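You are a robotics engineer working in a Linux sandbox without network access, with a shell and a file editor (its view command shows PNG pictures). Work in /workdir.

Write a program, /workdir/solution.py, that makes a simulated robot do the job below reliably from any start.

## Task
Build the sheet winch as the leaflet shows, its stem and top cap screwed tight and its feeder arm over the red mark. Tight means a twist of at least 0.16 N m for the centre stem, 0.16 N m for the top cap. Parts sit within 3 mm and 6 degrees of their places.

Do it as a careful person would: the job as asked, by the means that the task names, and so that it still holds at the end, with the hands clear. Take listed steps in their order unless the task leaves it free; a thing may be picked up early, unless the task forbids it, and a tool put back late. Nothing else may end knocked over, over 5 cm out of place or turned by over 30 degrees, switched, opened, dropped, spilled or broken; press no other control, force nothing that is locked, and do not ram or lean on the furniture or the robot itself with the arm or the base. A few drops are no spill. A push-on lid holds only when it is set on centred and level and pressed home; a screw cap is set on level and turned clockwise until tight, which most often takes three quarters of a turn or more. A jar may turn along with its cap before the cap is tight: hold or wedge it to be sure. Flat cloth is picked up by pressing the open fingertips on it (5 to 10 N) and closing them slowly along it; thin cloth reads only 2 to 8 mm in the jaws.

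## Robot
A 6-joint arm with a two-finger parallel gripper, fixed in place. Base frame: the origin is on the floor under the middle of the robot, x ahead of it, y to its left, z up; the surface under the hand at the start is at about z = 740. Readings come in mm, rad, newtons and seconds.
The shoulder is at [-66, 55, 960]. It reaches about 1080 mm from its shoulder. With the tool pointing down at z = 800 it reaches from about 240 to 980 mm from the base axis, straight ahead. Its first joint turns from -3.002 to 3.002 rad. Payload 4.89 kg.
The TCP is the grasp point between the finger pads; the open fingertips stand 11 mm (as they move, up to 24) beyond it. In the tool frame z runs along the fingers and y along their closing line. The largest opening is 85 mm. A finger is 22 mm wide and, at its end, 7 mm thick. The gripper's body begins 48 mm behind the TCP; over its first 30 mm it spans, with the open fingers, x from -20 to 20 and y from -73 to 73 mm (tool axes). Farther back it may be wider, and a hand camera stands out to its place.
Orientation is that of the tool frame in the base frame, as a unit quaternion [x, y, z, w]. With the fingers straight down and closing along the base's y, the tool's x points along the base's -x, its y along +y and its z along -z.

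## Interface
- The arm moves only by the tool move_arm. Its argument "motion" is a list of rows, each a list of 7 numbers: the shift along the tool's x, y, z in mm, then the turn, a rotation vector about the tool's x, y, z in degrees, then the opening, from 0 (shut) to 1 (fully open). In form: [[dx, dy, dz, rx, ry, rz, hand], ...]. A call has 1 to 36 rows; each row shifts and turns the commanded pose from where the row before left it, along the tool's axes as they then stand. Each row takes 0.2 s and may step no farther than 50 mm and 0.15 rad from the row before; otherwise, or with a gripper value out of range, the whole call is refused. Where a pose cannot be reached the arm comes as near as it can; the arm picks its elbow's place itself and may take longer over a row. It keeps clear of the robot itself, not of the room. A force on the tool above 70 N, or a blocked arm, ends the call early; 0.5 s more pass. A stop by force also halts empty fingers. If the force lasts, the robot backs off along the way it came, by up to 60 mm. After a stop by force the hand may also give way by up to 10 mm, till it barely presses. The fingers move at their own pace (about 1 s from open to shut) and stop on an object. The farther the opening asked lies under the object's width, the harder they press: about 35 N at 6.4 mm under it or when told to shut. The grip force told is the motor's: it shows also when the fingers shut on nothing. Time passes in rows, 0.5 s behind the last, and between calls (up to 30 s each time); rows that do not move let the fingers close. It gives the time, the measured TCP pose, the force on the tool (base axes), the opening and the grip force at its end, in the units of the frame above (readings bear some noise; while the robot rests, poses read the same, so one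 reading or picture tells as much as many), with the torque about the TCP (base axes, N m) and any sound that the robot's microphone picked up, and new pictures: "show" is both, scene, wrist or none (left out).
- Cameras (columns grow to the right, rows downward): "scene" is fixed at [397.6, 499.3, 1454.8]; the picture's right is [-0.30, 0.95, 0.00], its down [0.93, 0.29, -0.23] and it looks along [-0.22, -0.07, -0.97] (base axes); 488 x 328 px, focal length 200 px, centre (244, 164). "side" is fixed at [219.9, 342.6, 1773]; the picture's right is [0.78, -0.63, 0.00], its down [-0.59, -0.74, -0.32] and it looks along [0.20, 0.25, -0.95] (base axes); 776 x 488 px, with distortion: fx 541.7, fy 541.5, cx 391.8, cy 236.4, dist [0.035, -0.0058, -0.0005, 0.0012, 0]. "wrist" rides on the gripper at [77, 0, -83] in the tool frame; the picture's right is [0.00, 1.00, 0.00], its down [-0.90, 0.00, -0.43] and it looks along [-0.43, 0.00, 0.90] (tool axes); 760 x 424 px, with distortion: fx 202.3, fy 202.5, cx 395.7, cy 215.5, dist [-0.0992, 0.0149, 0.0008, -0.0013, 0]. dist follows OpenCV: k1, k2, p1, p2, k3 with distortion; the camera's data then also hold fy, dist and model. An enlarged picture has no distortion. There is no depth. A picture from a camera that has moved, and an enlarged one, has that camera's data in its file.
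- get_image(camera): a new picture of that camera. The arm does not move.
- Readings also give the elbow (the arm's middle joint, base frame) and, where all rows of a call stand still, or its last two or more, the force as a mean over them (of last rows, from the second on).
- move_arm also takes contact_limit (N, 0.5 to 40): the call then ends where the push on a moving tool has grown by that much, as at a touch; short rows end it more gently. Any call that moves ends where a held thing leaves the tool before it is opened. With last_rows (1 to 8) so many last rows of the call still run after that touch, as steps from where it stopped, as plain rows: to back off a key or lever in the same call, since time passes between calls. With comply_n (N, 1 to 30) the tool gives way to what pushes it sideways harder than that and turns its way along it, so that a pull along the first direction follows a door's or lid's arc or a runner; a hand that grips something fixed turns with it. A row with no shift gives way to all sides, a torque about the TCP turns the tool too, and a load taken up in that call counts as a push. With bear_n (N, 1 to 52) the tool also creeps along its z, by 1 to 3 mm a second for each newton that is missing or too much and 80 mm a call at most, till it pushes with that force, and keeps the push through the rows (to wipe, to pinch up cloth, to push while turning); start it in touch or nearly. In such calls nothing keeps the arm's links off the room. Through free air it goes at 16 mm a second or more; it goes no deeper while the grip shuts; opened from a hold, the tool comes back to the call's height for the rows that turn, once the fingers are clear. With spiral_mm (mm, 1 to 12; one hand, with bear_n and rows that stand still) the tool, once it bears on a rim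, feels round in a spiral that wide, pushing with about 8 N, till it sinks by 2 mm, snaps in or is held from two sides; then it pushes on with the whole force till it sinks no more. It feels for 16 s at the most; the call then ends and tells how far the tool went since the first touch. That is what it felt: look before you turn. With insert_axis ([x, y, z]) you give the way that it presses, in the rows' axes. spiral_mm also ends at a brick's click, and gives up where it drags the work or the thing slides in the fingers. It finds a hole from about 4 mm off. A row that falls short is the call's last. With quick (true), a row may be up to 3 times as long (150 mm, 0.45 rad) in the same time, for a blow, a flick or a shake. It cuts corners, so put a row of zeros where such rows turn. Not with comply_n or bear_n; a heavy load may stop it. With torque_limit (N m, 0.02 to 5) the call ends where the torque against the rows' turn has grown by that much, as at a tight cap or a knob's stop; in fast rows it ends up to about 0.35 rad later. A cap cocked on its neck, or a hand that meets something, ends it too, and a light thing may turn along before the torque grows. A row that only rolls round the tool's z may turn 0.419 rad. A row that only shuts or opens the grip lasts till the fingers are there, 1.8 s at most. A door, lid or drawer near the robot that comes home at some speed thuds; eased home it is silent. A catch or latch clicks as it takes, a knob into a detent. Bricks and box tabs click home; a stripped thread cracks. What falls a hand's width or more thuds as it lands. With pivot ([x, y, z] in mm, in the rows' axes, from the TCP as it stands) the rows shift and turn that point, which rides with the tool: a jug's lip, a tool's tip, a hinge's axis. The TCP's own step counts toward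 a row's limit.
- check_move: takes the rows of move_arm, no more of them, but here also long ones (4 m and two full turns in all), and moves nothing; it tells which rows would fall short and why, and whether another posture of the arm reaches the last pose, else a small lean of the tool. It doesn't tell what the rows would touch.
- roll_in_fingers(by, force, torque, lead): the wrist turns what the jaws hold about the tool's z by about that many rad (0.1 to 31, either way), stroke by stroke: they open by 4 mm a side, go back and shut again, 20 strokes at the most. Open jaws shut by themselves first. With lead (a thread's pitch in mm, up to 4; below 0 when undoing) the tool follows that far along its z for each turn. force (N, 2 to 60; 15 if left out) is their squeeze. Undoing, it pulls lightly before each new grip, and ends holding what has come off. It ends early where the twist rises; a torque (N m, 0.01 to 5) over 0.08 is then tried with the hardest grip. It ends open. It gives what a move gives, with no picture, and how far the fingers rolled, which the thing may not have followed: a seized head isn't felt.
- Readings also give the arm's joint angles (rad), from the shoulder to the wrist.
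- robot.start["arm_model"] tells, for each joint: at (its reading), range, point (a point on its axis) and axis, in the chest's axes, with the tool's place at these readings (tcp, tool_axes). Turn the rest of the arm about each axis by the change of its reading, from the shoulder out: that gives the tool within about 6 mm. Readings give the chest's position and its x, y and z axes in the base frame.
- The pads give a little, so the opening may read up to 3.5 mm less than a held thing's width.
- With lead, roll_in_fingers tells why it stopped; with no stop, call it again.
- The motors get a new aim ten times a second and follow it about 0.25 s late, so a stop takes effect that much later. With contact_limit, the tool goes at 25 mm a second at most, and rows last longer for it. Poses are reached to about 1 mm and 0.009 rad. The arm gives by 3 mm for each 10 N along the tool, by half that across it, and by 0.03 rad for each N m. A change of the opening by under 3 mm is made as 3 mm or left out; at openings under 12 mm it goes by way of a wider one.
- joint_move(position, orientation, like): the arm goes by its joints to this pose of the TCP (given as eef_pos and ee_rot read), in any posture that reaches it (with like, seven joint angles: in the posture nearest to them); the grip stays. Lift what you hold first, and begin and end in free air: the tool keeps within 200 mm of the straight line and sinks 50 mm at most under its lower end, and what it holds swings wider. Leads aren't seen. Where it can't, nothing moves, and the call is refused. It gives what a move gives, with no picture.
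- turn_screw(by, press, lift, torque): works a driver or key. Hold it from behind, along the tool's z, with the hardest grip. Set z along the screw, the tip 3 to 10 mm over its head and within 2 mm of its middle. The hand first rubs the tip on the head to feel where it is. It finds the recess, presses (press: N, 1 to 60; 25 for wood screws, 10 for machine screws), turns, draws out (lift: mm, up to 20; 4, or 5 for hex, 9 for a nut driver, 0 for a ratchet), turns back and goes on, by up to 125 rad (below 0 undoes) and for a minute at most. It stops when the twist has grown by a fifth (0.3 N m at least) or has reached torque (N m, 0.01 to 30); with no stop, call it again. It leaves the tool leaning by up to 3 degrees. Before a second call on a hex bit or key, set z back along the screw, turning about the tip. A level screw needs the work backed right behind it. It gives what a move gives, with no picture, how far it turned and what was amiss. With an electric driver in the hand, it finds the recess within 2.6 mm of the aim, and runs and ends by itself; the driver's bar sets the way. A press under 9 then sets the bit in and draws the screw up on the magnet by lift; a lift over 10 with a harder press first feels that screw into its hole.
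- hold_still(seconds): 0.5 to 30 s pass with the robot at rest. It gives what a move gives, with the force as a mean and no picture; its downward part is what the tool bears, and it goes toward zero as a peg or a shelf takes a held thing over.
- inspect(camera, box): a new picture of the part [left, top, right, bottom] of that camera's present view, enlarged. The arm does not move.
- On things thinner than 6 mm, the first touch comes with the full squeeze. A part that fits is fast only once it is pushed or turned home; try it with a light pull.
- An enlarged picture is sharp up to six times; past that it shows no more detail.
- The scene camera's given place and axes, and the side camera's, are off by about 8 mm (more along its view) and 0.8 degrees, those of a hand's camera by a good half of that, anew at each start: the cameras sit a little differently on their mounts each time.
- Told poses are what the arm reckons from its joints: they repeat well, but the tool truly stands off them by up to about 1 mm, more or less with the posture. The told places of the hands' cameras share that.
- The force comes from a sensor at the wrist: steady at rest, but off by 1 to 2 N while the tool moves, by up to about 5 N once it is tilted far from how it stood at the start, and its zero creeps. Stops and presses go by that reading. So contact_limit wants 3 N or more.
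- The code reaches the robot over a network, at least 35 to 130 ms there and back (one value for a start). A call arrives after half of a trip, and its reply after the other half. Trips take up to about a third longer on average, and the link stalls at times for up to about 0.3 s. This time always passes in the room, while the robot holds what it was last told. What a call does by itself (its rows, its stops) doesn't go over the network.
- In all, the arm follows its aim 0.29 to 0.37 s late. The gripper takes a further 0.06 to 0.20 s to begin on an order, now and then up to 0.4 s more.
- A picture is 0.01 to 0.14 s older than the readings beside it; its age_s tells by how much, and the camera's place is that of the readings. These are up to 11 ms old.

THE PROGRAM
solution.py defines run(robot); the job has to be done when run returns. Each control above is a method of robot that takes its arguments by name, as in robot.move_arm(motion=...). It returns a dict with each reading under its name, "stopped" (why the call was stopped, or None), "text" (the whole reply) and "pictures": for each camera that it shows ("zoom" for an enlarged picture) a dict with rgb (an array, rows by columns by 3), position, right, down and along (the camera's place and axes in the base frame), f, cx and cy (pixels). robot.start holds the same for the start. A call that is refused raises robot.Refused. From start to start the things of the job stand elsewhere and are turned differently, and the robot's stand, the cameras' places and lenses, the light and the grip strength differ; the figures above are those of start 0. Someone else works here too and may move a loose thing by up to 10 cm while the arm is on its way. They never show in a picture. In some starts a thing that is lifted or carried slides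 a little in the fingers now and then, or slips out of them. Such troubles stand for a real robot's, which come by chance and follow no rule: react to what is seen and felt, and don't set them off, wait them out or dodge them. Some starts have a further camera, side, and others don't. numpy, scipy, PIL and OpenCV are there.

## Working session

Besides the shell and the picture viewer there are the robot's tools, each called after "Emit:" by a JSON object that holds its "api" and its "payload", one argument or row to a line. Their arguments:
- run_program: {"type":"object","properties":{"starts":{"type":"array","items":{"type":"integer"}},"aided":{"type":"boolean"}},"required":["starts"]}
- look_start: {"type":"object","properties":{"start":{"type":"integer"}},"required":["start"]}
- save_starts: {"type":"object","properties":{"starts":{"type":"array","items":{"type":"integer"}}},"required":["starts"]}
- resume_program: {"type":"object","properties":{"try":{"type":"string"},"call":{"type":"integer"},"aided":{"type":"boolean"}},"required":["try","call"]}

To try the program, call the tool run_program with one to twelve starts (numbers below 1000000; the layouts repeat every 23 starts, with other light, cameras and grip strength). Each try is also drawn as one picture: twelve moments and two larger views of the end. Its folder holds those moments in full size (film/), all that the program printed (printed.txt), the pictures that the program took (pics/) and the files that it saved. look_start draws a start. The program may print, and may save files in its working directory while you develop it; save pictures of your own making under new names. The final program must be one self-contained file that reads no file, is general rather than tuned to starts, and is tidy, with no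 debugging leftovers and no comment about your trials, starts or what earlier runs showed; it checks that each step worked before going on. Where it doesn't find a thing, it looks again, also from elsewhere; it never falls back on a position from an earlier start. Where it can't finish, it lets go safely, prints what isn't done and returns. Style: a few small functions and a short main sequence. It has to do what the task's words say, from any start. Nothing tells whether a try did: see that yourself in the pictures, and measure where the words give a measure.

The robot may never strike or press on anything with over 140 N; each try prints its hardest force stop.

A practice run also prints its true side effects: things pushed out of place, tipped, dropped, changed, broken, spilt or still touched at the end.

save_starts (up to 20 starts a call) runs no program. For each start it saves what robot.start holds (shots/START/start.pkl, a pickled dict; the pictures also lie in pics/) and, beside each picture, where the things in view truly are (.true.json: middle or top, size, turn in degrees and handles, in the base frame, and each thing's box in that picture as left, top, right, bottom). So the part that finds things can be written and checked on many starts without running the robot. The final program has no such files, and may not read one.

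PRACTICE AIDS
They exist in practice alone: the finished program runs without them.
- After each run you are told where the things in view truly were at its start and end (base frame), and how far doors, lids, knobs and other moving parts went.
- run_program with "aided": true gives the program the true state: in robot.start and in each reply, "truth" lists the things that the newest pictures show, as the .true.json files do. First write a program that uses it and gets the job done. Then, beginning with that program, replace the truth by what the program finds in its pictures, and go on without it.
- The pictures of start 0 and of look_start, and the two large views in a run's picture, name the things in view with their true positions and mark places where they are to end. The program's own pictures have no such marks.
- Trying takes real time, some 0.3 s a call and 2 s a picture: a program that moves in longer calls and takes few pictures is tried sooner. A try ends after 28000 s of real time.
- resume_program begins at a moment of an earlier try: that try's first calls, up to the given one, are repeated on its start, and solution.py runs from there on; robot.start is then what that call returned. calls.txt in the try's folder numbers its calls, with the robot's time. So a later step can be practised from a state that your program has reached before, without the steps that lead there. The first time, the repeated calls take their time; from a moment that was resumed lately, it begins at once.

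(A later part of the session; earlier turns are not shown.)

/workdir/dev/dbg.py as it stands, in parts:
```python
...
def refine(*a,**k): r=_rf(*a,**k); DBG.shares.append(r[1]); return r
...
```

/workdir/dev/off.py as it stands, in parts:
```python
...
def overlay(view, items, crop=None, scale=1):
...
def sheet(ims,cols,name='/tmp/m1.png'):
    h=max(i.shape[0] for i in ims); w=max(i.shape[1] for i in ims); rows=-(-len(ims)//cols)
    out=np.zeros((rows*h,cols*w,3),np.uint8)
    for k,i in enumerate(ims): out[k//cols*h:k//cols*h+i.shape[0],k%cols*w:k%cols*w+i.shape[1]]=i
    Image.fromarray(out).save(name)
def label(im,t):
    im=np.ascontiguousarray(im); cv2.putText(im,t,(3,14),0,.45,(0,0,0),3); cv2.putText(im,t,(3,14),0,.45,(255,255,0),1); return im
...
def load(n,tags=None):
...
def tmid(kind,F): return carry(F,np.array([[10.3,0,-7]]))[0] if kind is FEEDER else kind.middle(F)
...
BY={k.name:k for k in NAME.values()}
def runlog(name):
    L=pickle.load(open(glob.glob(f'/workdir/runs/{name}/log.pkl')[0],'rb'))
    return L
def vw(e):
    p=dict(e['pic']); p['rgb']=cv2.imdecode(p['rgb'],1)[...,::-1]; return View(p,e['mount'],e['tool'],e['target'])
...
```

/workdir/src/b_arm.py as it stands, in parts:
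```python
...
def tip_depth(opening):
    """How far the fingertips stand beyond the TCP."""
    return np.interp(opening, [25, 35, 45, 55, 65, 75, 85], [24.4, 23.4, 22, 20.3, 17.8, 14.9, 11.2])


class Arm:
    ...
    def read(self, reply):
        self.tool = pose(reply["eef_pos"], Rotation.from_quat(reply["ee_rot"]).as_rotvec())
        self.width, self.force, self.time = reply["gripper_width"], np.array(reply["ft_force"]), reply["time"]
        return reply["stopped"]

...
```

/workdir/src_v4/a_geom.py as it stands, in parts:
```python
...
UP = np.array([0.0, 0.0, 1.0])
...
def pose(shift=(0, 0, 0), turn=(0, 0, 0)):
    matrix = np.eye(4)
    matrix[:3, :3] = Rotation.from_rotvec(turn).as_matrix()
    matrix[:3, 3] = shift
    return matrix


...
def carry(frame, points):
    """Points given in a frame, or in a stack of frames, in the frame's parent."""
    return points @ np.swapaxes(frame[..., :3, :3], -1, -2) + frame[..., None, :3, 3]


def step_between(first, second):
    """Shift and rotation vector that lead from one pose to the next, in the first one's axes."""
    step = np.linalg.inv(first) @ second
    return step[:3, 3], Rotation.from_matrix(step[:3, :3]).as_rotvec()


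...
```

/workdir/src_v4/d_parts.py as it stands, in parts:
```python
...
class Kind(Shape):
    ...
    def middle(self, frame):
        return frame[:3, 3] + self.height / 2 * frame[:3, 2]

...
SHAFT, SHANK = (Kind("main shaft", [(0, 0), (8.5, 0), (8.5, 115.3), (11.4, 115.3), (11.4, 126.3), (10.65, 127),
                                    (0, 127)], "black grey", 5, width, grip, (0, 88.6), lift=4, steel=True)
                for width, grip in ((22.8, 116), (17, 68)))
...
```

View /tmp/m1.png

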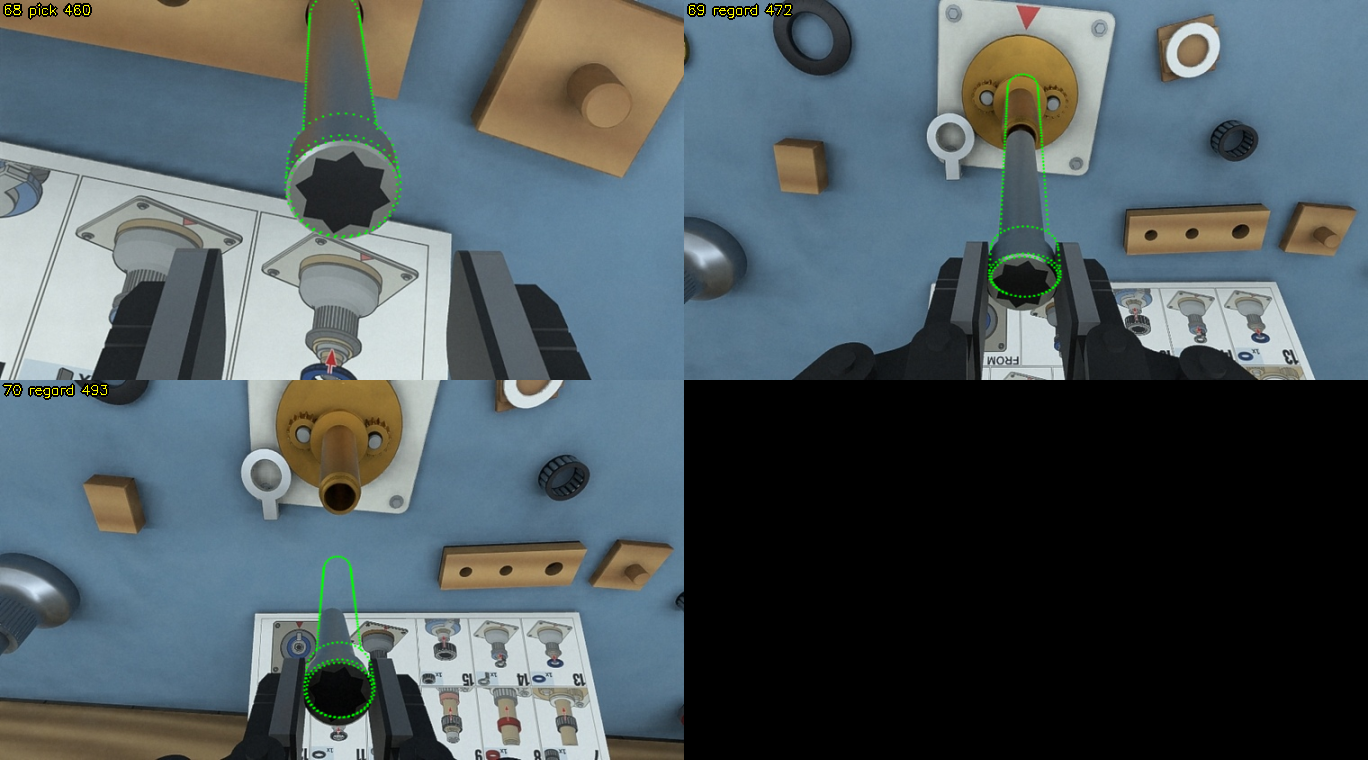

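```bash
cd /workdir; cat > dev/t42.py <<'EOF'
exec(open('dev/off.py').read())
ims=[]
for run in sorted(glob.glob('runs/0[23]3_start*')):
    L=runlog(run[5:]); c=[e for e in L if e.get('grasp',[0])[0]=='main shaft']
    if not c: continue
    e=c[0]; v=vw(e); G=e['grasp'][1]; F=e['tool']@np.linalg.inv(G)
    F2,s=refine(SHAFT,F,[v],[2,0.3,2,0.005,0.05,0],axes=e['tool'][:3,:3])
    t=[t for t in e['truth'] if t['name']=='main shaft'][0]
    d=e['tool'][:3,:3].T@(np.array(t['centre'])-SHAFT.middle(F))
    inv=np.linalg.inv(G)
    print(run[5:],round(s,2),'true-nominal (tool axes)',d,'head in tool',carry(inv,np.array([[0,0,121.]]))[0],'axis',inv[:3,2])
    if s<0.6: ims.append(label(overlay(v,[(SHAFT,F)],(SHAFT.middle(F)+20*UP,50,450),2),run[5:]))
sheet(ims,3)
EOF
OMP_NUM_THREADS=1 python dev/t42.py
```

```text
023_start23 0.76 true-nominal (tool axes) [-0.15  0.75 -0.24] head in tool [ 5.44  0.84 21.2 ] axis [-0.34 -0.   -0.94]
023_start24 0.86 true-nominal (tool axes) [-0.29 -0.58  0.36] head in tool [ 0.45  0.58 19.94] axis [-0.01  0.   -1.  ]
023_start25 0.85 true-nominal (tool axes) [ 0.84 -0.2  -0.12] head in tool [ 2.12  0.16 20.52] axis [-0.18  0.   -0.98]
023_start26 0.93 true-nominal (tool axes) [ 1.68 -0.83 -0.27] head in tool [ 0.39  0.25 19.79] axis [ 0.01 -0.   -1.  ]
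023_start27 0.47 true-nominal (tool axes) [-0.28  0.71 -0.55] head in tool [ 0.08  0.52 19.95] axis [ 0. -0. -1.]
023_start29 0.92 true-nominal (tool axes) [-0.02  0.53 -0.23] head in tool [ 0.13  0.39 19.92] axis [-0. -0. -1.]
023_start30 0.86 true-nominal (tool axes) [-1.31 -0.39  0.64] head in tool [ 0.54  0.2  19.37] axis [ 0.  0. -1.]
023_start31 0.87 true-nominal (tool axes) [0.21 1.39 0.15] head in tool [-0.11 -0.43 19.85] axis [ 0. -0. -1.]
023_start32 0.41 true-nominal (tool axes) [-0.12 -0.53 -0.11] head in tool [ 0.17  0.3  19.61] axis [-0.  0. -1.]
023_start33 0.9 true-nominal (tool axes) [ 0.19  0.15 -0.03] head in tool [-0.47  0.16 20.13] axis [-0. -0. -1.]
023_start34 0.74 true-nominal (tool axes) [-0.17  1.76 -0.07] head in tool [ 0.45 -0.28 19.68] axis [ 0.    0.01 -1.  ]
033_start1 0.78 true-nominal (tool axes) [1.62 0.29 0.09] head in tool [ 0.38  0.33 19.72] axis [ 0.  0. -1.]
033_start13 0.29 true-nominal (tool axes) [-0.22  0.57  0.48] head in tool [-0.01  0.05 19.92] axis [-0. -0. -1.]
033_start18 0.86 true-nominal (tool axes) [1.03 0.08 0.07] head in tool [ 0.56  0.02 19.83] axis [-0.  0. -1.]
033_start19 0.3 true-nominal (tool axes) [0.43 0.11 0.53] head in tool [ 0.4   0.13 18.97] axis [ 0.  0. -1.]
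033_start21 0.91 true-nominal (tool axes) [-0.02 -0.29 -0.18] head in tool [ 0.6  -0.2  18.28] axis [ 0. -0. -1.]
033_start28 0.34 true-nominal (tool axes) [0.19 0.31 0.11] head in tool [ 2.4   0.3  21.27] axis [-0.18 -0.01 -0.98]
033_start32 0.31 true-nominal (tool axes) [ 0.24 -0.22  0.39] head in tool [ 0.67  0.56 19.81] axis [-0. -0. -1.]
033_start9 0.87 true-nominal (tool axes) [-0.57 -0.32 -0.15] head in tool [ 0.16 -0.29 19.15] axis [-0.  0. -1.]
```

View /tmp/m1.png

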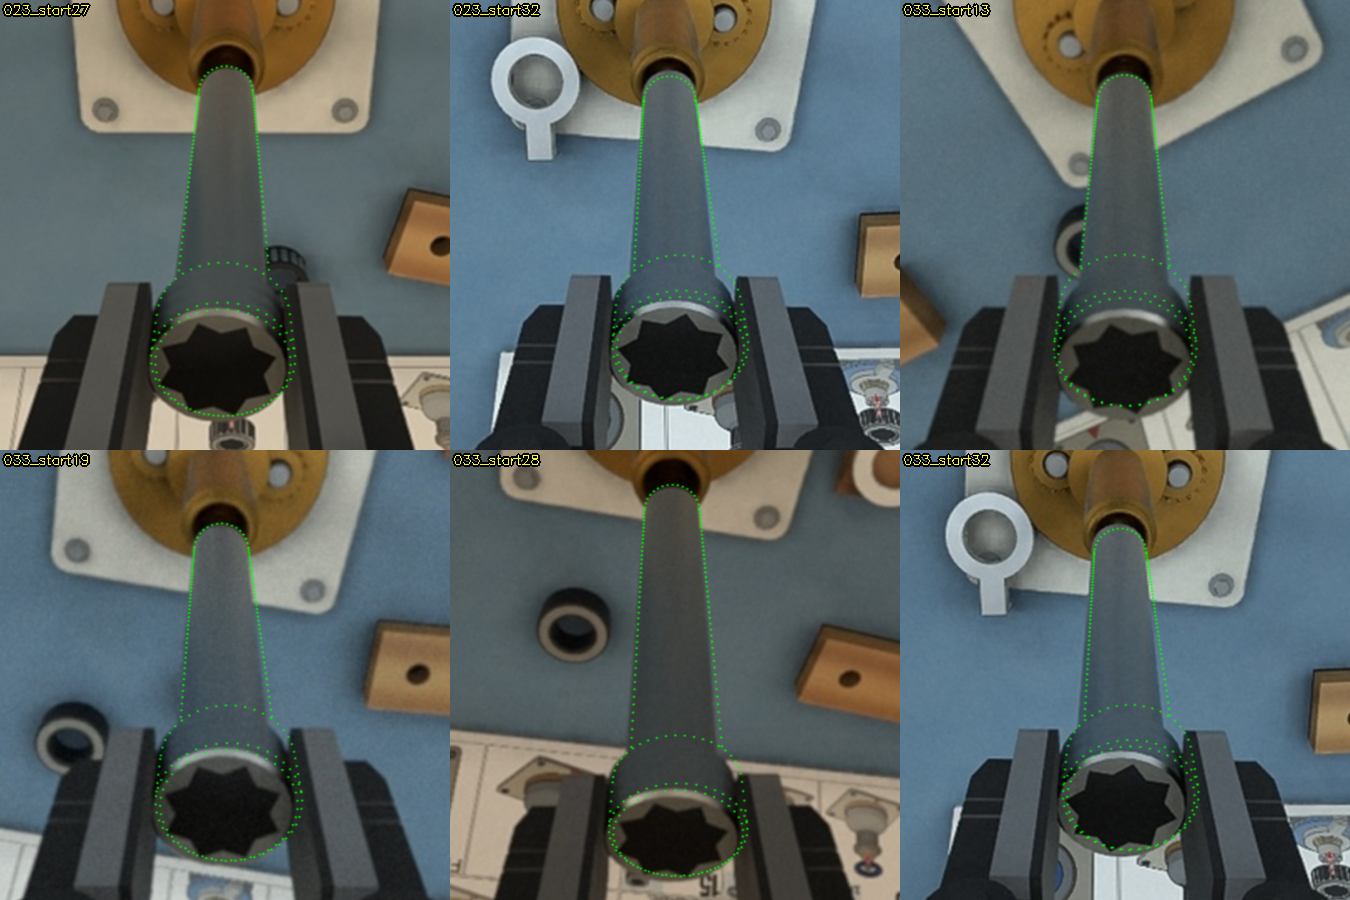

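```bash
cd /workdir; nproc; cat > dev/t43.py <<'EOF'
exec(open('dev/off.py').read())
from multiprocessing import Pool
TN={'gear':'winch gear','bearing':'roller bearing','red spacer':'bearing spacer','drum':'ribbed drum'}
def job(run):
    try: L=runlog(run[5:])
    except Exception: return []
    out=[]
    for i,e in enumerate(L):
        if 'grasp' not in e or not e.get('truth'): continue
        name,G=e['grasp']; kind=BY[name]
        if kind.height<100 and (i%3): continue
        T=[t for t in e['truth'] if t['name']==TN.get(name,name)]
        if not T: continue
        v=vw(e); tool=e['tool']; frame=tool@np.linalg.inv(G)
        t=min(T,key=lambda t:np.linalg.norm(tmid(kind,frame)-t['centre']))
        width=17 if name=='main shaft' and G[2,3]<120 else kind.width
        pinch=tool@pose((tip_depth(width)-4)*UP)
        sizes=np.r_[0.08,np.arange(0.2,0.8 if kind.height>100 else 0.3,0.12)]
        fits=[]
        for slide in (0,4,8,-2):
          for pitch in np.r_[0,np.outer(sizes,(-1,1)).ravel()]:
            for dx in ((0,-2,2) if abs(pitch)<0.1 else (0,)):
                if slide<0 and abs(pitch)>0.1: continue
                s=pose(-slide*UP)@pinch@pose([dx,0,0],[0,pitch,0])@np.linalg.inv(pinch)@frame
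                F,sh=refine(kind,s,[v],[2,0.3,2,0.005,0.05,0.1*kind.keyed],axes=tool[:3,:3])
                fits.append((slide,pitch,dx,sh,F))
        out.append(dict(run=run[5:],i=i,name=name,frame=frame,tool=tool,t=t,fits=fits))
    return out
runs=sorted(glob.glob('runs/0[23]3_start*')+glob.glob('runs/01[89]_start*'))
with Pool(4) as p: R=sum(p.map(job,runs,1),[])
pickle.dump(R,open('/tmp/inhand.pkl','wb')); print(len(R))
EOF
time OMP_NUM_THREADS=1 timeout 570 python dev/t43.py
```

```text
2
439
real	6m19.662s
user	10m13.108s
sys	0m1.609s
```

```bash
cd /workdir; cat > dev/t44.py <<'EOF'
exec(open('dev/off.py').read())
R=pickle.load(open('/tmp/inhand.pkl','rb'))
def err(r,F):
    k=BY[r['name']]; t=r['t']; d=tmid(k,F)-t['centre']
    tl=np.degrees(np.arccos(min(abs(F[2,2]),1))); tt=min(t['tilt'],180-t['tilt'])
    return np.linalg.norm(d), abs(tl-tt)
def dev(r,F): return abs(step_between(r['frame'],F)[1][:2]).max() if 0 else np.arccos(min(r['frame'][:3,2]@F[:3,2],1))
def rule(sel,pen,bonus=0.02):
    def f(r):
        c=[x for x in r['fits'] if sel(x)]
        b=max(c,key=lambda x:x[3]+bonus*(x is c[0])-pen*min(dev(r,x[4]),0.2)/0.2)
        return b[4] if b[3]>0.2 else r['frame'],b[3]
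    return f
old=lambda x:x[0]>=0 and x[2]==0
rules={'nominal':lambda r:(r['frame'],0),'old':rule(old,0),'old+pen.1':rule(old,0.1),'all':rule(lambda x:1,0),'all+pen.05':rule(lambda x:1,0.05),'all+pen.1':rule(lambda x:1,0.1),'all+pen.15':rule(lambda x:1,0.15),'dx+pen.1':rule(lambda x:x[0]>=0,0.1),'up+pen.1':rule(lambda x:x[2]==0,0.1),'dx0+pen.1':rule(lambda x:x[0]>=0 and (x[2]==0 or x[1]==0),0.1),'dx00+pen.1':rule(lambda x:(x[2]==0 and x[0]>=0) or (x[1]==0 and x[0]<=0),0.1)}
for n,f in rules.items():
    s=''
    for grp in ('main shaft','centre stem','drum','small'):
        Q=[r for r in R if r['name']==grp or (grp=='small' and BY[r['name']].height<100)]
        E=np.array([err(r,f(r)[0]) for r in Q]); s+=f' | {grp[:6]} n{len(Q)} med {np.median(E[:,0]):.2f} >2.5:{(E[:,0]>2.5).sum()} >5:{(E[:,0]>5).sum()} tilt>3:{(E[:,1]>3).sum()}'
    print(f'{n:11}',s)
f=rules['all+pen.1']
for r in R:
    F,s=f(r); e=err(r,F)
    if e[0]>3 or e[1]>4: print(r['run'],r['i'],r['name'],'share %.2f'%s,np.round(e,1),'nominal',np.round(err(r,r['frame']),1),'best possible',np.round(min((err(r,x[4])[0],x[3]) for x in r['fits']),2))
EOF
OMP_NUM_THREADS=1 python dev/t44.py
```

```text
nominal      | main s n230 med 2.12 >2.5:110 >5:100 tilt>3:105 | centre n34 med 1.07 >2.5:0 >5:0 tilt>3:0 | drum n30 med 0.92 >2.5:3 >5:3 tilt>3:3 | small n145 med 1.14 >2.5:7 >5:4 tilt>3:6
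old          | main s n230 med 1.70 >2.5:87 >5:70 tilt>3:72 | centre n34 med 1.15 >2.5:0 >5:0 tilt>3:0 | drum n30 med 1.24 >2.5:1 >5:1 tilt>3:2 | small n145 med 1.15 >2.5:5 >5:2 tilt>3:5
old+pen.1    | main s n230 med 1.71 >2.5:89 >5:73 tilt>3:75 | centre n34 med 1.15 >2.5:0 >5:0 tilt>3:0 | drum n30 med 1.24 >2.5:1 >5:1 tilt>3:2 | small n145 med 1.12 >2.5:5 >5:2 tilt>3:6
all          | main s n230 med 1.66 >2.5:81 >5:66 tilt>3:66 | centre n34 med 1.27 >2.5:0 >5:0 tilt>3:0 | drum n30 med 1.24 >2.5:1 >5:1 tilt>3:2 | small n145 med 1.13 >2.5:6 >5:2 tilt>3:3
all+pen.05   | main s n230 med 1.72 >2.5:83 >5:70 tilt>3:70 | centre n34 med 1.19 >2.5:0 >5:0 tilt>3:0 | drum n30 med 1.24 >2.5:1 >5:1 tilt>3:2 | small n145 med 1.13 >2.5:7 >5:3 tilt>3:4
all+pen.1    | main s n230 med 1.74 >2.5:87 >5:73 tilt>3:73 | centre n34 med 1.19 >2.5:0 >5:0 tilt>3:0 | drum n30 med 1.24 >2.5:1 >5:1 tilt>3:2 | small n145 med 1.12 >2.5:6 >5:2 tilt>3:5
all+pen.15   | main s n230 med 1.73 >2.5:87 >5:73 tilt>3:74 | centre n34 med 1.19 >2.5:0 >5:0 tilt>3:0 | drum n30 med 1.24 >2.5:2 >5:2 tilt>3:2 | small n145 med 1.13 >2.5:6 >5:2 tilt>3:4
dx+pen.1     | main s n230 med 1.70 >2.5:88 >5:72 tilt>3:69 | centre n34 med 1.12 >2.5:0 >5:0 tilt>3:0 | drum n30 med 1.24 >2.5:1 >5:1 tilt>3:2 | small n145 med 1.12 >2.5:8 >5:3 tilt>3:6
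up+pen.1     | main s n230 med 1.70 >2.5:87 >5:73 tilt>3:73 | centre n34 med 1.21 >2.5:0 >5:0 tilt>3:0 | drum n30 med 1.24 >2.5:1 >5:1 tilt>3:2 | small n145 med 1.13 >2.5:5 >5:2 tilt>3:5
dx0+pen.1    | main s n230 med 1.70 >2.5:87 >5:73 tilt>3:76 | centre n34 med 1.12 >2.5:0 >5:0 tilt>3:0 | drum n30 med 1.24 >2.5:1 >5:1 tilt>3:2 | small n145 med 1.12 >2.5:7 >5:3 tilt>3:5
dx00+pen.1   | main s n230 med 1.71 >2.5:86 >5:73 tilt>3:74 | centre n34 med 1.27 >2.5:0 >5:0 tilt>3:0 | drum n30 med 1.24 >2.5:1 >5:1 tilt>3:2 | small n145 med 1.15 >2.5:6 >5:3 tilt>3:5
018_start1 60 gear pin share 0.40 [1.  4.6] nominal [1.1 4.7] best possible [0.74 0.38]
018_start1 63 gear pin share 0.45 [2. 5.] nominal [2.1 5.9] best possible [1.05 0.31]
018_start2 97 main shaft share 0.56 [3.5 1.3] nominal [22.7 20.7] best possible [3.51 0.56]
018_start2 98 main shaft share 0.69 [3.1 1.2] nominal [10.4  6.7] best possible [2.86 0.17]
018_start3 36 gear pin share 0.59 [0.5 6.9] nominal [1.2 1.9] best possible [0.48 0.59]
018_start3 48 gear pin share 0.22 [4.7 6.2] nominal [4.7 6.9] best possible [4.56 0.19]
018_start3 51 gear pin share 0.19 [6.3 1. ] nominal [6.3 1. ] best possible [6.25 0.09]
018_start3 54 gear pin share 0.19 [6.9 0.8] nominal [6.9 0.8] best possible [6.86 0.15]
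018_start3 127 main shaft share 0.48 [ 7.2 14.7] nominal [16.2 15.4] best possible [1.95 0.43]
018_start3 132 main shaft share 0.61 [3.4 0.7] nominal [37.  35.8] best possible [3.2  0.47]
018_start3 133 main shaft share 0.37 [24.  24.2] nominal [51.2 48.9] best possible [6.41 0.33]
018_start3 343 main shaft share 0.39 [27.7 23.3] nominal [31.1 28.8] best possible [1.71 0.42]
018_start3 344 main shaft share 0.46 [23.1 21.4] nominal [29.6 25.9] best possible [1.1  0.07]
018_start3 345 main shaft share 0.54 [32.  25.4] nominal [29.5 26.8] best possible [1.19 0.12]
018_start3 346 main shaft share 0.54 [34.6 26.1] nominal [31.7 28.7] best possible [0.64 0.18]
018_start3 347 main shaft share 0.49 [31.1 27.9] nominal [35.7 32.6] best possible [7.08 0.4 ]
018_start3 348 main shaft share 0.61 [33.4 24.3] nominal [30.5 26.8] best possible [6.04 0.3 ]
018_start3 349 main shaft share 0.44 [37.1 33.5] nominal [37.  33.6] best possible [7.3  0.39]
018_start3 350 main shaft share 0.49 [39.5 31.9] nominal [36.9 33.7] best possible [6.98 0.29]
018_start3 355 main shaft share 0.62 [4.7 1.9] nominal [2.9 2.7] best possible [0.89 0.42]
018_start3 361 main shaft share 0.36 [31.2 26.7] nominal [34.7 30.8] best possible [2.01 0.13]
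018_start3 362 main shaft share 0.39 [31.1 28. ] nominal [34.1 31.7] best possible [4.4  0.24]
018_start3 363 main shaft share 0.41 [41.7 27.8] nominal [35.9 32.9] best possible [3.59 0.26]
018_start3 364 main shaft share 0.36 [39.9 35.7] nominal [40.4 35.8] best possible [5.58 0.28]
018_start3 365 main shaft share 0.28 [42.2 37.4] nominal [43.2 37.7] best possible [4.39 0.29]
018_start3 366 main shaft share 0.30 [40.8 36.9] nominal [40.9 36.8] best possible [3.54 0.28]
018_start3 367 main shaft share 0.33 [43.1 36.3] nominal [41.5 36.8] best possible [3.04 0.37]
018_start3 368 main shaft share 0.31 [44.1 38.6] nominal [44.5 38.8] best possible [4.18 0.35]
018_start3 378 main shaft share 0.46 [9.6 6.4] nominal [39.9 36.6] best possible [3.78 0.42]
018_start3 379 main shaft share 0.34 [34.8 34.4] nominal [42.4 36.9] best possible [5.21 0.12]
018_start3 380 main shaft share 0.25 [32.3 23.9] nominal [32.3 23.9] best possible [11.2   0.24]
018_start3 381 main shaft share 0.24 [31.  24.9] nominal [33.9 25.6] best possible [9.85 0.22]
018_start3 520 main shaft share 0.58 [7.8 5.6] nominal [10.3  5.7] best possible [0.84 0.28]
018_start3 521 main shaft share 0.38 [35.2 31.3] nominal [37.2 35.8] best possible [3.07 0.27]
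018_start3 522 main shaft share 0.39 [36.3 32.6] nominal [36.6 33. ] best possible [3.59 0.12]
018_start3 523 main shaft share 0.39 [35.  31.9] nominal [35.9 32.6] best possible [2.68 0.14]
018_start3 524 main shaft share 0.40 [35.6 31.1] nominal [35.4 31.8] best possible [3.13 0.22]
018_start3 525 main shaft share 0.39 [33.4 28.9] nominal [38.5 33.8] best possible [3.28 0.19]
018_start3 526 main shaft share 0.36 [33.  28.7] nominal [33.2 28.7] best possible [2.72 0.18]
018_start3 527 main shaft share 0.45 [37.3 26.6] nominal [34.  29.7] best possible [2.81 0.22]
018_start3 528 main shaft share 0.39 [36.3 33.5] nominal [37.1 33.8] best possible [0.95 0.08]
018_start5 200 main shaft share 0.71 [30.7 26.2] nominal [29.8 26.7] best possible [0.95 0.73]
018_start5 201 main shaft share 0.60 [27.1 24.9] nominal [27.4 24.9] best possible [4.29 0.38]
018_start5 202 main shaft share 0.56 [26.8 23.6] nominal [26.8 23.9] best possible [2.83 0.43]
018_start5 203 main shaft share 0.58 [27.1 23.7] nominal [26.1 23.8] best possible [3.45 0.34]
018_start5 204 main shaft share 0.52 [24.9 23.4] nominal [25.2 23.6] best possible [5.31 0.25]
018_start5 205 main shaft share 0.46 [27.6 21.2] nominal [25.3 21.7] best possible [4.49 0.31]
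018_start5 206 main shaft share 0.54 [34.8 31.7] nominal [35.7 31.8] best possible [4.74 0.28]
018_start5 207 main shaft share 0.43 [35.2 30.6] nominal [35.  30.9] best possible [4.64 0.32]
018_start5 208 main shaft share 0.50 [45.1 38.7] nominal [44.3 39.9] best possible [6.01 0.27]
018_start5 213 main shaft share 0.48 [4.3 0.5] nominal [30.9 28.7] best possible [2.77 0.28]
018_start5 217 main shaft share 0.75 [3.3 2.1] nominal [36.4 33.9] best possible [3.27 0.75]
018_start5 218 main shaft share 0.70 [31.5 29.7] nominal [31.4 29.9] best possible [4.05 0.58]
018_start5 219 main shaft share 0.74 [27.8 25.8] nominal [27.5 25.9] best possible [3.7  0.73]
018_start5 220 main shaft share 0.69 [28.4 27.7] nominal [33.2 31.9] best possible [3.16 0.67]
018_start5 221 main shaft share 0.55 [36.1 32.7] nominal [36.  32.9] best possible [6.71 0.29]
018_start5 234 main shaft share 0.36 [27.6 24.5] nominal [27.6 25.9] best possible [3.73 0.35]
018_start5 236 main shaft share 0.66 [10.   9.3] nominal [29.7 27.9] best possible [3.64 0.61]
018_start5 237 main shaft share 0.84 [13.7 14.3] nominal [25.5 24.8] best possible [1.65 0.36]
018_start5 238 main shaft share 0.67 [30.5 28.7] nominal [29.3 28.8] best possible [2.44 0.73]
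018_start5 239 main shaft share 0.64 [31.7 29.8] nominal [31.7 29.9] best possible [2.28 0.72]
018_start5 266 main shaft share 0.40 [6.2 5.2] nominal [33.1 29.7] best possible [4.16 0.13]
018_start5 267 main shaft share 0.48 [11.4  6.4] nominal [32.4 32.7] best possible [3.08 0.4 ]
018_start5 270 main shaft share 0.38 [9.1 2.8] nominal [49.8 48.7] best possible [9.11 0.38]
018_start5 271 main shaft share 0.41 [38.5 36.7] nominal [42.9 40.9] best possible [14.67  0.21]
018_start5 272 main shaft share 0.49 [36.8 32.2] nominal [35.4 32.9] best possible [10.02  0.27]
018_start5 273 main shaft share 0.46 [37.8 35.5] nominal [39.2 36.7] best possible [13.13  0.26]
018_start5 282 main shaft share 0.52 [11.5  9. ] nominal [31.8 30. ] best possible [4.41 0.29]
018_start5 284 main shaft share 0.71 [11.1 10.9] nominal [31.  28.7] best possible [4.82 0.31]
018_start5 285 main shaft share 0.43 [49.4 42.2] nominal [47.7 43.8] best possible [13.23  0.26]
018_start5 358 main shaft share 0.44 [8.4 9.6] nominal [35.4 32.9] best possible [1.86 0.3 ]
018_start5 359 main shaft share 0.45 [5.5 0.6] nominal [30.1 26.8] best possible [1.93 0.43]
018_start5 362 main shaft share 0.42 [16.8 13.9] nominal [28.6 23.8] best possible [2.41 0.23]
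018_start5 363 main shaft share 0.56 [8.4 6.7] nominal [34.8 31.8] best possible [2.14 0.49]
018_start5 364 main shaft share 0.91 [7.4 5.9] nominal [44.2 39.9] best possible [0.62 0.91]
018_start5 366 main shaft share 0.71 [36.6 34.7] nominal [36.4 34.9] best possible [1.33 0.79]
018_start6 171 main shaft share 0.54 [4.9 7.2] nominal [4.8 8.8] best possible [1.38 0.57]
019_start0 102 drum share 0.20 [46.5 44.7] nominal [55.5 41.3] best possible [22.06  0.16]
019_start7 83 main shaft share 0.65 [3.5 1.9] nominal [1.5 0.4] best possible [1.06 0.43]
023_start34 141 feeder arm share 0.34 [4.6 1.3] nominal [2.5 2.8] best possible [1.18 0.23]
033_start1 96 red spacer share 0.64 [3.3 1. ] nominal [2.3 0. ] best possible [1.31 0.27]
033_start13 78 main shaft share 0.42 [16.3 14.5] nominal [34.9 33.9] best possible [1.65 0.19]
033_start13 79 main shaft share 0.63 [3.4 2.2] nominal [8.9 7.9] best possible [1.99 0.33]
033_start13 80 main shaft share 0.72 [12.5 11.9] nominal [31.1 29.9] best possible [1.11 0.3 ]
033_start13 81 main shaft share 0.71 [34.6 33.8] nominal [32.9 33.7] best possible [1.63 0.4 ]
033_start32 70 main shaft share 0.33 [30.1 27.2] nominal [34.5 32.8] best possible [3.81 0.17]
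033_start32 71 main shaft share 0.61 [15.2 14.5] nominal [34.3 32.8] best possible [2.65 0.44]
033_start32 72 main shaft share 0.87 [8.4 7. ] nominal [33.7 31.7] best possible [3.67 0.48]
033_start32 73 main shaft share 0.82 [7.6 6.6] nominal [7.7 6.8] best possible [1.22 0.79]
033_start32 74 main shaft share 0.59 [32.4 28.3] nominal [31.1 28.8] best possible [1.4  0.57]
033_start32 75 main shaft share 0.65 [5.1 3.5] nominal [5.2 3.4] best possible [0.98 0.43]
```

```bash
cd /workdir && wc -l src/*.py && cat src/a_geom.py src/b_arm.py
```

```text
   94 src/a_geom.py
  157 src/b_arm.py
  216 src/c_view.py
  153 src/d_parts.py
  269 src/e_bench.py
  179 src/f_plan.py
  198 src/g_look.py
  228 src/h_work.py
 1494 total
"""Builds the sheet winch with the wrist camera and the force sensor.

Lengths are in mm, angles in rad. A pose is a 4 x 4 matrix in the base frame.
A part's frame has its origin in the middle of its underside and z along its axis.
"""
import cv2
import numpy as np
from scipy.optimize import least_squares, linear_sum_assignment
from scipy.spatial import cKDTree
from scipy.spatial.transform import Rotation

TABLE = 740.0
UP = np.array([0.0, 0.0, 1.0])
FAR = 5000.0
GLEAM = 0.7
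RAY = np.geomspace(1, 120, 30)


class Trouble(Exception):
    """A step did not work."""


# ---------------------------------------------------------------- geometry

def unit(v):
    return v / np.maximum(np.linalg.norm(v, axis=-1, keepdims=True), 1e-9)


def heading(angle):
    return np.stack([np.cos(angle), np.sin(angle), np.zeros_like(angle)], -1)


def apart(first, second):
    """The level distance between points."""
    return np.linalg.norm((first - second)[..., :2], axis=-1)


def pose(shift=(0, 0, 0), turn=(0, 0, 0)):
    matrix = np.eye(4)
    matrix[:3, :3] = Rotation.from_rotvec(turn).as_matrix()
    matrix[:3, 3] = shift
    return matrix


def spins(step):
    """Turns all the way round z, in steps of so many degrees."""
    return np.array([pose(turn=np.radians(angle) * UP) for angle in range(0, 360, step)])


def raised(frame, height):
    return pose(height * UP) @ frame


def carry(frame, points):
    """Points given in a frame, or in a stack of frames, in the frame's parent."""
    return points @ np.swapaxes(frame[..., :3, :3], -1, -2) + frame[..., None, :3, 3]


def step_between(first, second):
    """Shift and rotation vector that lead from one pose to the next, in the first one's axes."""
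    step = np.linalg.inv(first) @ second
    return step[:3, 3], Rotation.from_matrix(step[:3, :3]).as_rotvec()


def circle(radius, height, centre=(0, 0)):
    count = int(np.clip(4 * radius, 32, 72))
    return radius * heading(np.linspace(0, 2 * np.pi, count + 1)) + [*centre, height]


def line(first, last, spacing=2.5):
    count = int(np.linalg.norm(np.subtract(last, first)) / spacing) + 2
    return np.linspace(first, last, count)


def pieces_of(points):
    return np.stack([points[:-1], points[1:]], 1)


def normals(points, slope):
    """The normals of a turned surface at its points, from the normal of its section."""
    return unit(points * [1, 1, 0]) * slope[0] + slope[1] * UP


def box_edges(low, high):
    corners = [np.where(choice, high, low) for choice in np.ndindex(2, 2, 2)]
    return [line(a, b, 2) for a in corners for b in corners if (a != b).sum() == 1 and (a <= b).all()]


def grid(centre, half, cell):
    """Points of a level square, rows along y and columns along x."""
    marks = np.arange(-half, half + cell / 2, cell)
    return np.dstack([*np.meshgrid(marks, marks), np.zeros((len(marks),) * 2)]) + centre


# ---------------------------------------------------------------- the arm

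FULL_STRETCH = 808.0
MID_REACH = 600.0
ROLL_LIMIT = 2.95


def linkage(tool):
    """For tool poses: the wrist's place, the last link's direction and the arm plane's normal."""
    wrist = tool[..., :3, 3] - 242 * tool[..., :3, 2]
    x, y = wrist[..., 0] - 60, wrist[..., 1]
    side = heading(np.arctan2(y, x) + np.arccos(np.minimum(134 / np.hypot(x, y), 1)))
    return wrist, unit(np.cross(tool[..., :3, 2], side)), side


def stretch(tool):
    wrist, link, side = linkage(tool)
    return np.linalg.norm(wrist - 100 * link - 134 * side - [60, 0, 960], axis=-1)


def roll(tool):
    """The last joint's angle: zero with the camera toward the robot."""
    link = linkage(tool)[1]
    return np.arctan2((link * tool[..., :3, 1]).sum(-1), -(link * tool[..., :3, 0]).sum(-1))


def crowding(tool):
    """By how much the wrist is too near to the robot's body."""
    wrist = linkage(tool)[0]
    return np.maximum(np.interp(wrist[..., 2], [1050, 1130, 1300], [310, 385, 450]) - apart(wrist, 0), 0)


def reachable(tool):
    folded = (linkage(tool)[2] * tool[..., :3, 2]).sum(-1) < -0.83
    within = (180 < stretch(tool)) & (stretch(tool) < FULL_STRETCH) & (crowding(tool) < 1)
    return within & ~folded & (abs(roll(tool)) < ROLL_LIMIT)


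def tool_pose(point, along, angle):
    """The tool pose with this direction and roll, moved in or out if it is beyond the arm's reach."""
    tool = pose(point)
    tool[:3, 2] = unit(along)
    for _ in range(4):
        _, link, side = linkage(tool)
        tool[:3, 0], tool[:3, 1] = -link, np.cross(link, tool[:3, 2])
        tool[:3, 3] += (crowding(tool) - max(stretch(tool) - FULL_STRETCH, 0)) * np.cross(side, UP)
    return tool @ pose(turn=angle * UP)


def facing(point, direction):
    """The tool pointing down, with the camera as nearly in this direction from it as the wrist allows."""
    tool = pose(point)
    tool[:3, :3] = np.column_stack([direction, np.cross(-UP, direction), -UP])
    return tool_pose(point, -UP, np.clip(roll(tool), -ROLL_LIMIT, ROLL_LIMIT))


def at_height(tool, height):
    return tool_pose([*tool[:2, 3], height], tool[:3, 2], roll(tool))


def path(first, last, step=45.0):
    """Poses along a straight line, close enough together to be rows of a move."""
    ends = [np.r_[tool[:3, 3], tool[:3, 2], roll(tool)] for tool in (first, last)]
    count = 1
    while True:
        tools = [tool_pose(v[:3], v[3:6], v[6]) for v in np.linspace(*ends, count + 1)[1:-1]] + [last]
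        steps = np.linalg.norm([step_between(a, b) for a, b in zip([first] + tools, tools)], axis=2)
        excess = (steps / [step, 0.14]).max()
        if excess <= 1:
            return tools
        if count > 300:
            raise Trouble("the arm has no way to its next pose")
        count = int(np.ceil(count * excess))


def tip_depth(opening):
    """How far the fingertips stand beyond the TCP."""
    return np.interp(opening, [25, 35, 45, 55, 65, 75, 85], [24.4, 23.4, 22, 20.3, 17.8, 14.9, 11.2])


class Arm:
    """The robot, with its commanded pose (aim) and its measured pose (tool)."""

    def __init__(self, robot):
        self.robot = robot
        self.read(robot.start)
        self.aim, self.opening = self.tool, min(self.width, 85.0)
        self.mount, self.load = np.zeros(6), None
        self.lens = View(robot.start["pictures"]["wrist"], self.mount, self.tool)

    def read(self, reply):
        self.tool = pose(reply["eef_pos"], Rotation.from_quat(reply["ee_rot"]).as_rotvec())
        self.width, self.force, self.time = reply["gripper_width"], np.array(reply["ft_force"]), reply["time"]
        return reply["stopped"]

    def follow(self, tools, **options):
        """Runs through the poses and comes to rest. Tells whether something stopped the arm."""
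        tools = list(tools) + [tools[-1]] * (not options)
        steps = [step_between(a, b) for a, b in zip([self.aim] + tools, tools)]
        rows = [[*shift.tolist(), *np.degrees(turn).tolist(), self.opening / 85] for shift, turn in steps]
        for first in range(0, len(rows), 36):
            stopped = self.read(self.robot.move_arm(motion=rows[first:first + 36], **options))
            self.aim = tools[:first + 36][-1]
            if stopped or np.linalg.norm((self.aim - self.tool)[:3, 3]) > 15:
                self.aim = self.tool
                return True
        return False

    def go(self, *goals, step=45.0):
        tools = [tool for a, b in zip((self.aim,) + goals, goals) for tool in path(a, b, step)]
        if self.follow(tools):
            raise Trouble("the arm was stopped on its way")

    def feel(self, shift, force=5.0, step=4.0):
        """Moves gently by the shift. Tells whether it touched something."""
        start = self.aim
        touched = self.follow(path(start, pose(shift) @ start, step), contact_limit=force)
        if touched:
            self.aim = pose(unit(shift) * (unit(shift) @ (self.tool - start)[:3, 3])) @ start
        return touched

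    def settle(self, goal, point):
        """Goes to the goal and takes out the error that the readings show at a point of the tool frame."""
        self.go(goal)
        for _ in range(4):
            shift, turn = carry(goal - self.tool, point[None])[0], step_between(self.tool, goal)[1]
            if np.hypot(*shift[:2]) < 0.45 and abs(shift[2]) < 1 and np.linalg.norm(turn) < 0.012:
                break
            if np.linalg.norm(turn) >= 0.012:
                self.go(self.aim @ pose(step_between(self.tool, goal)[0], turn))
            else:
                self.go(pose(0.7 * shift) @ self.aim)
            self.aim = goal

    def holds(self):
        return self.width > self.opening + 4

    def grip(self, opening):
        self.opening = float(np.clip(opening, 0, 85))
        if self.read(self.robot.move_arm(motion=[[0, 0, 0, 0, 0, 0, self.opening / 85]])):
            self.aim = self.tool

    def twist(self):
        """The mean torque about the vertical on the resting tool."""
        return np.mean([self.robot.hold_still(seconds=0.5)["wrist_torque"][2] for _ in range(4)])

    def look(self, point, span):
        """An enlarged wrist picture that shows about span mm all round the point."""
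        local = carry(self.lens.tool @ np.linalg.inv(self.tool), np.array([point]))
        size = np.array(self.lens.rgb.shape[1::-1])
        zoom = np.clip(size[1] * np.linalg.norm(local - self.lens.eye) / (2 * span * self.lens.focal), 1, 6)
        half = size / zoom / 2
        middle = np.clip(self.lens.project(local)[0], half, size - half)
        box = [int(v) for v in (*(middle - half), *(middle + half))]
        return View(self.robot.inspect(camera="wrist", box=box)["pictures"]["zoom"], self.mount, self.tool, point)
```

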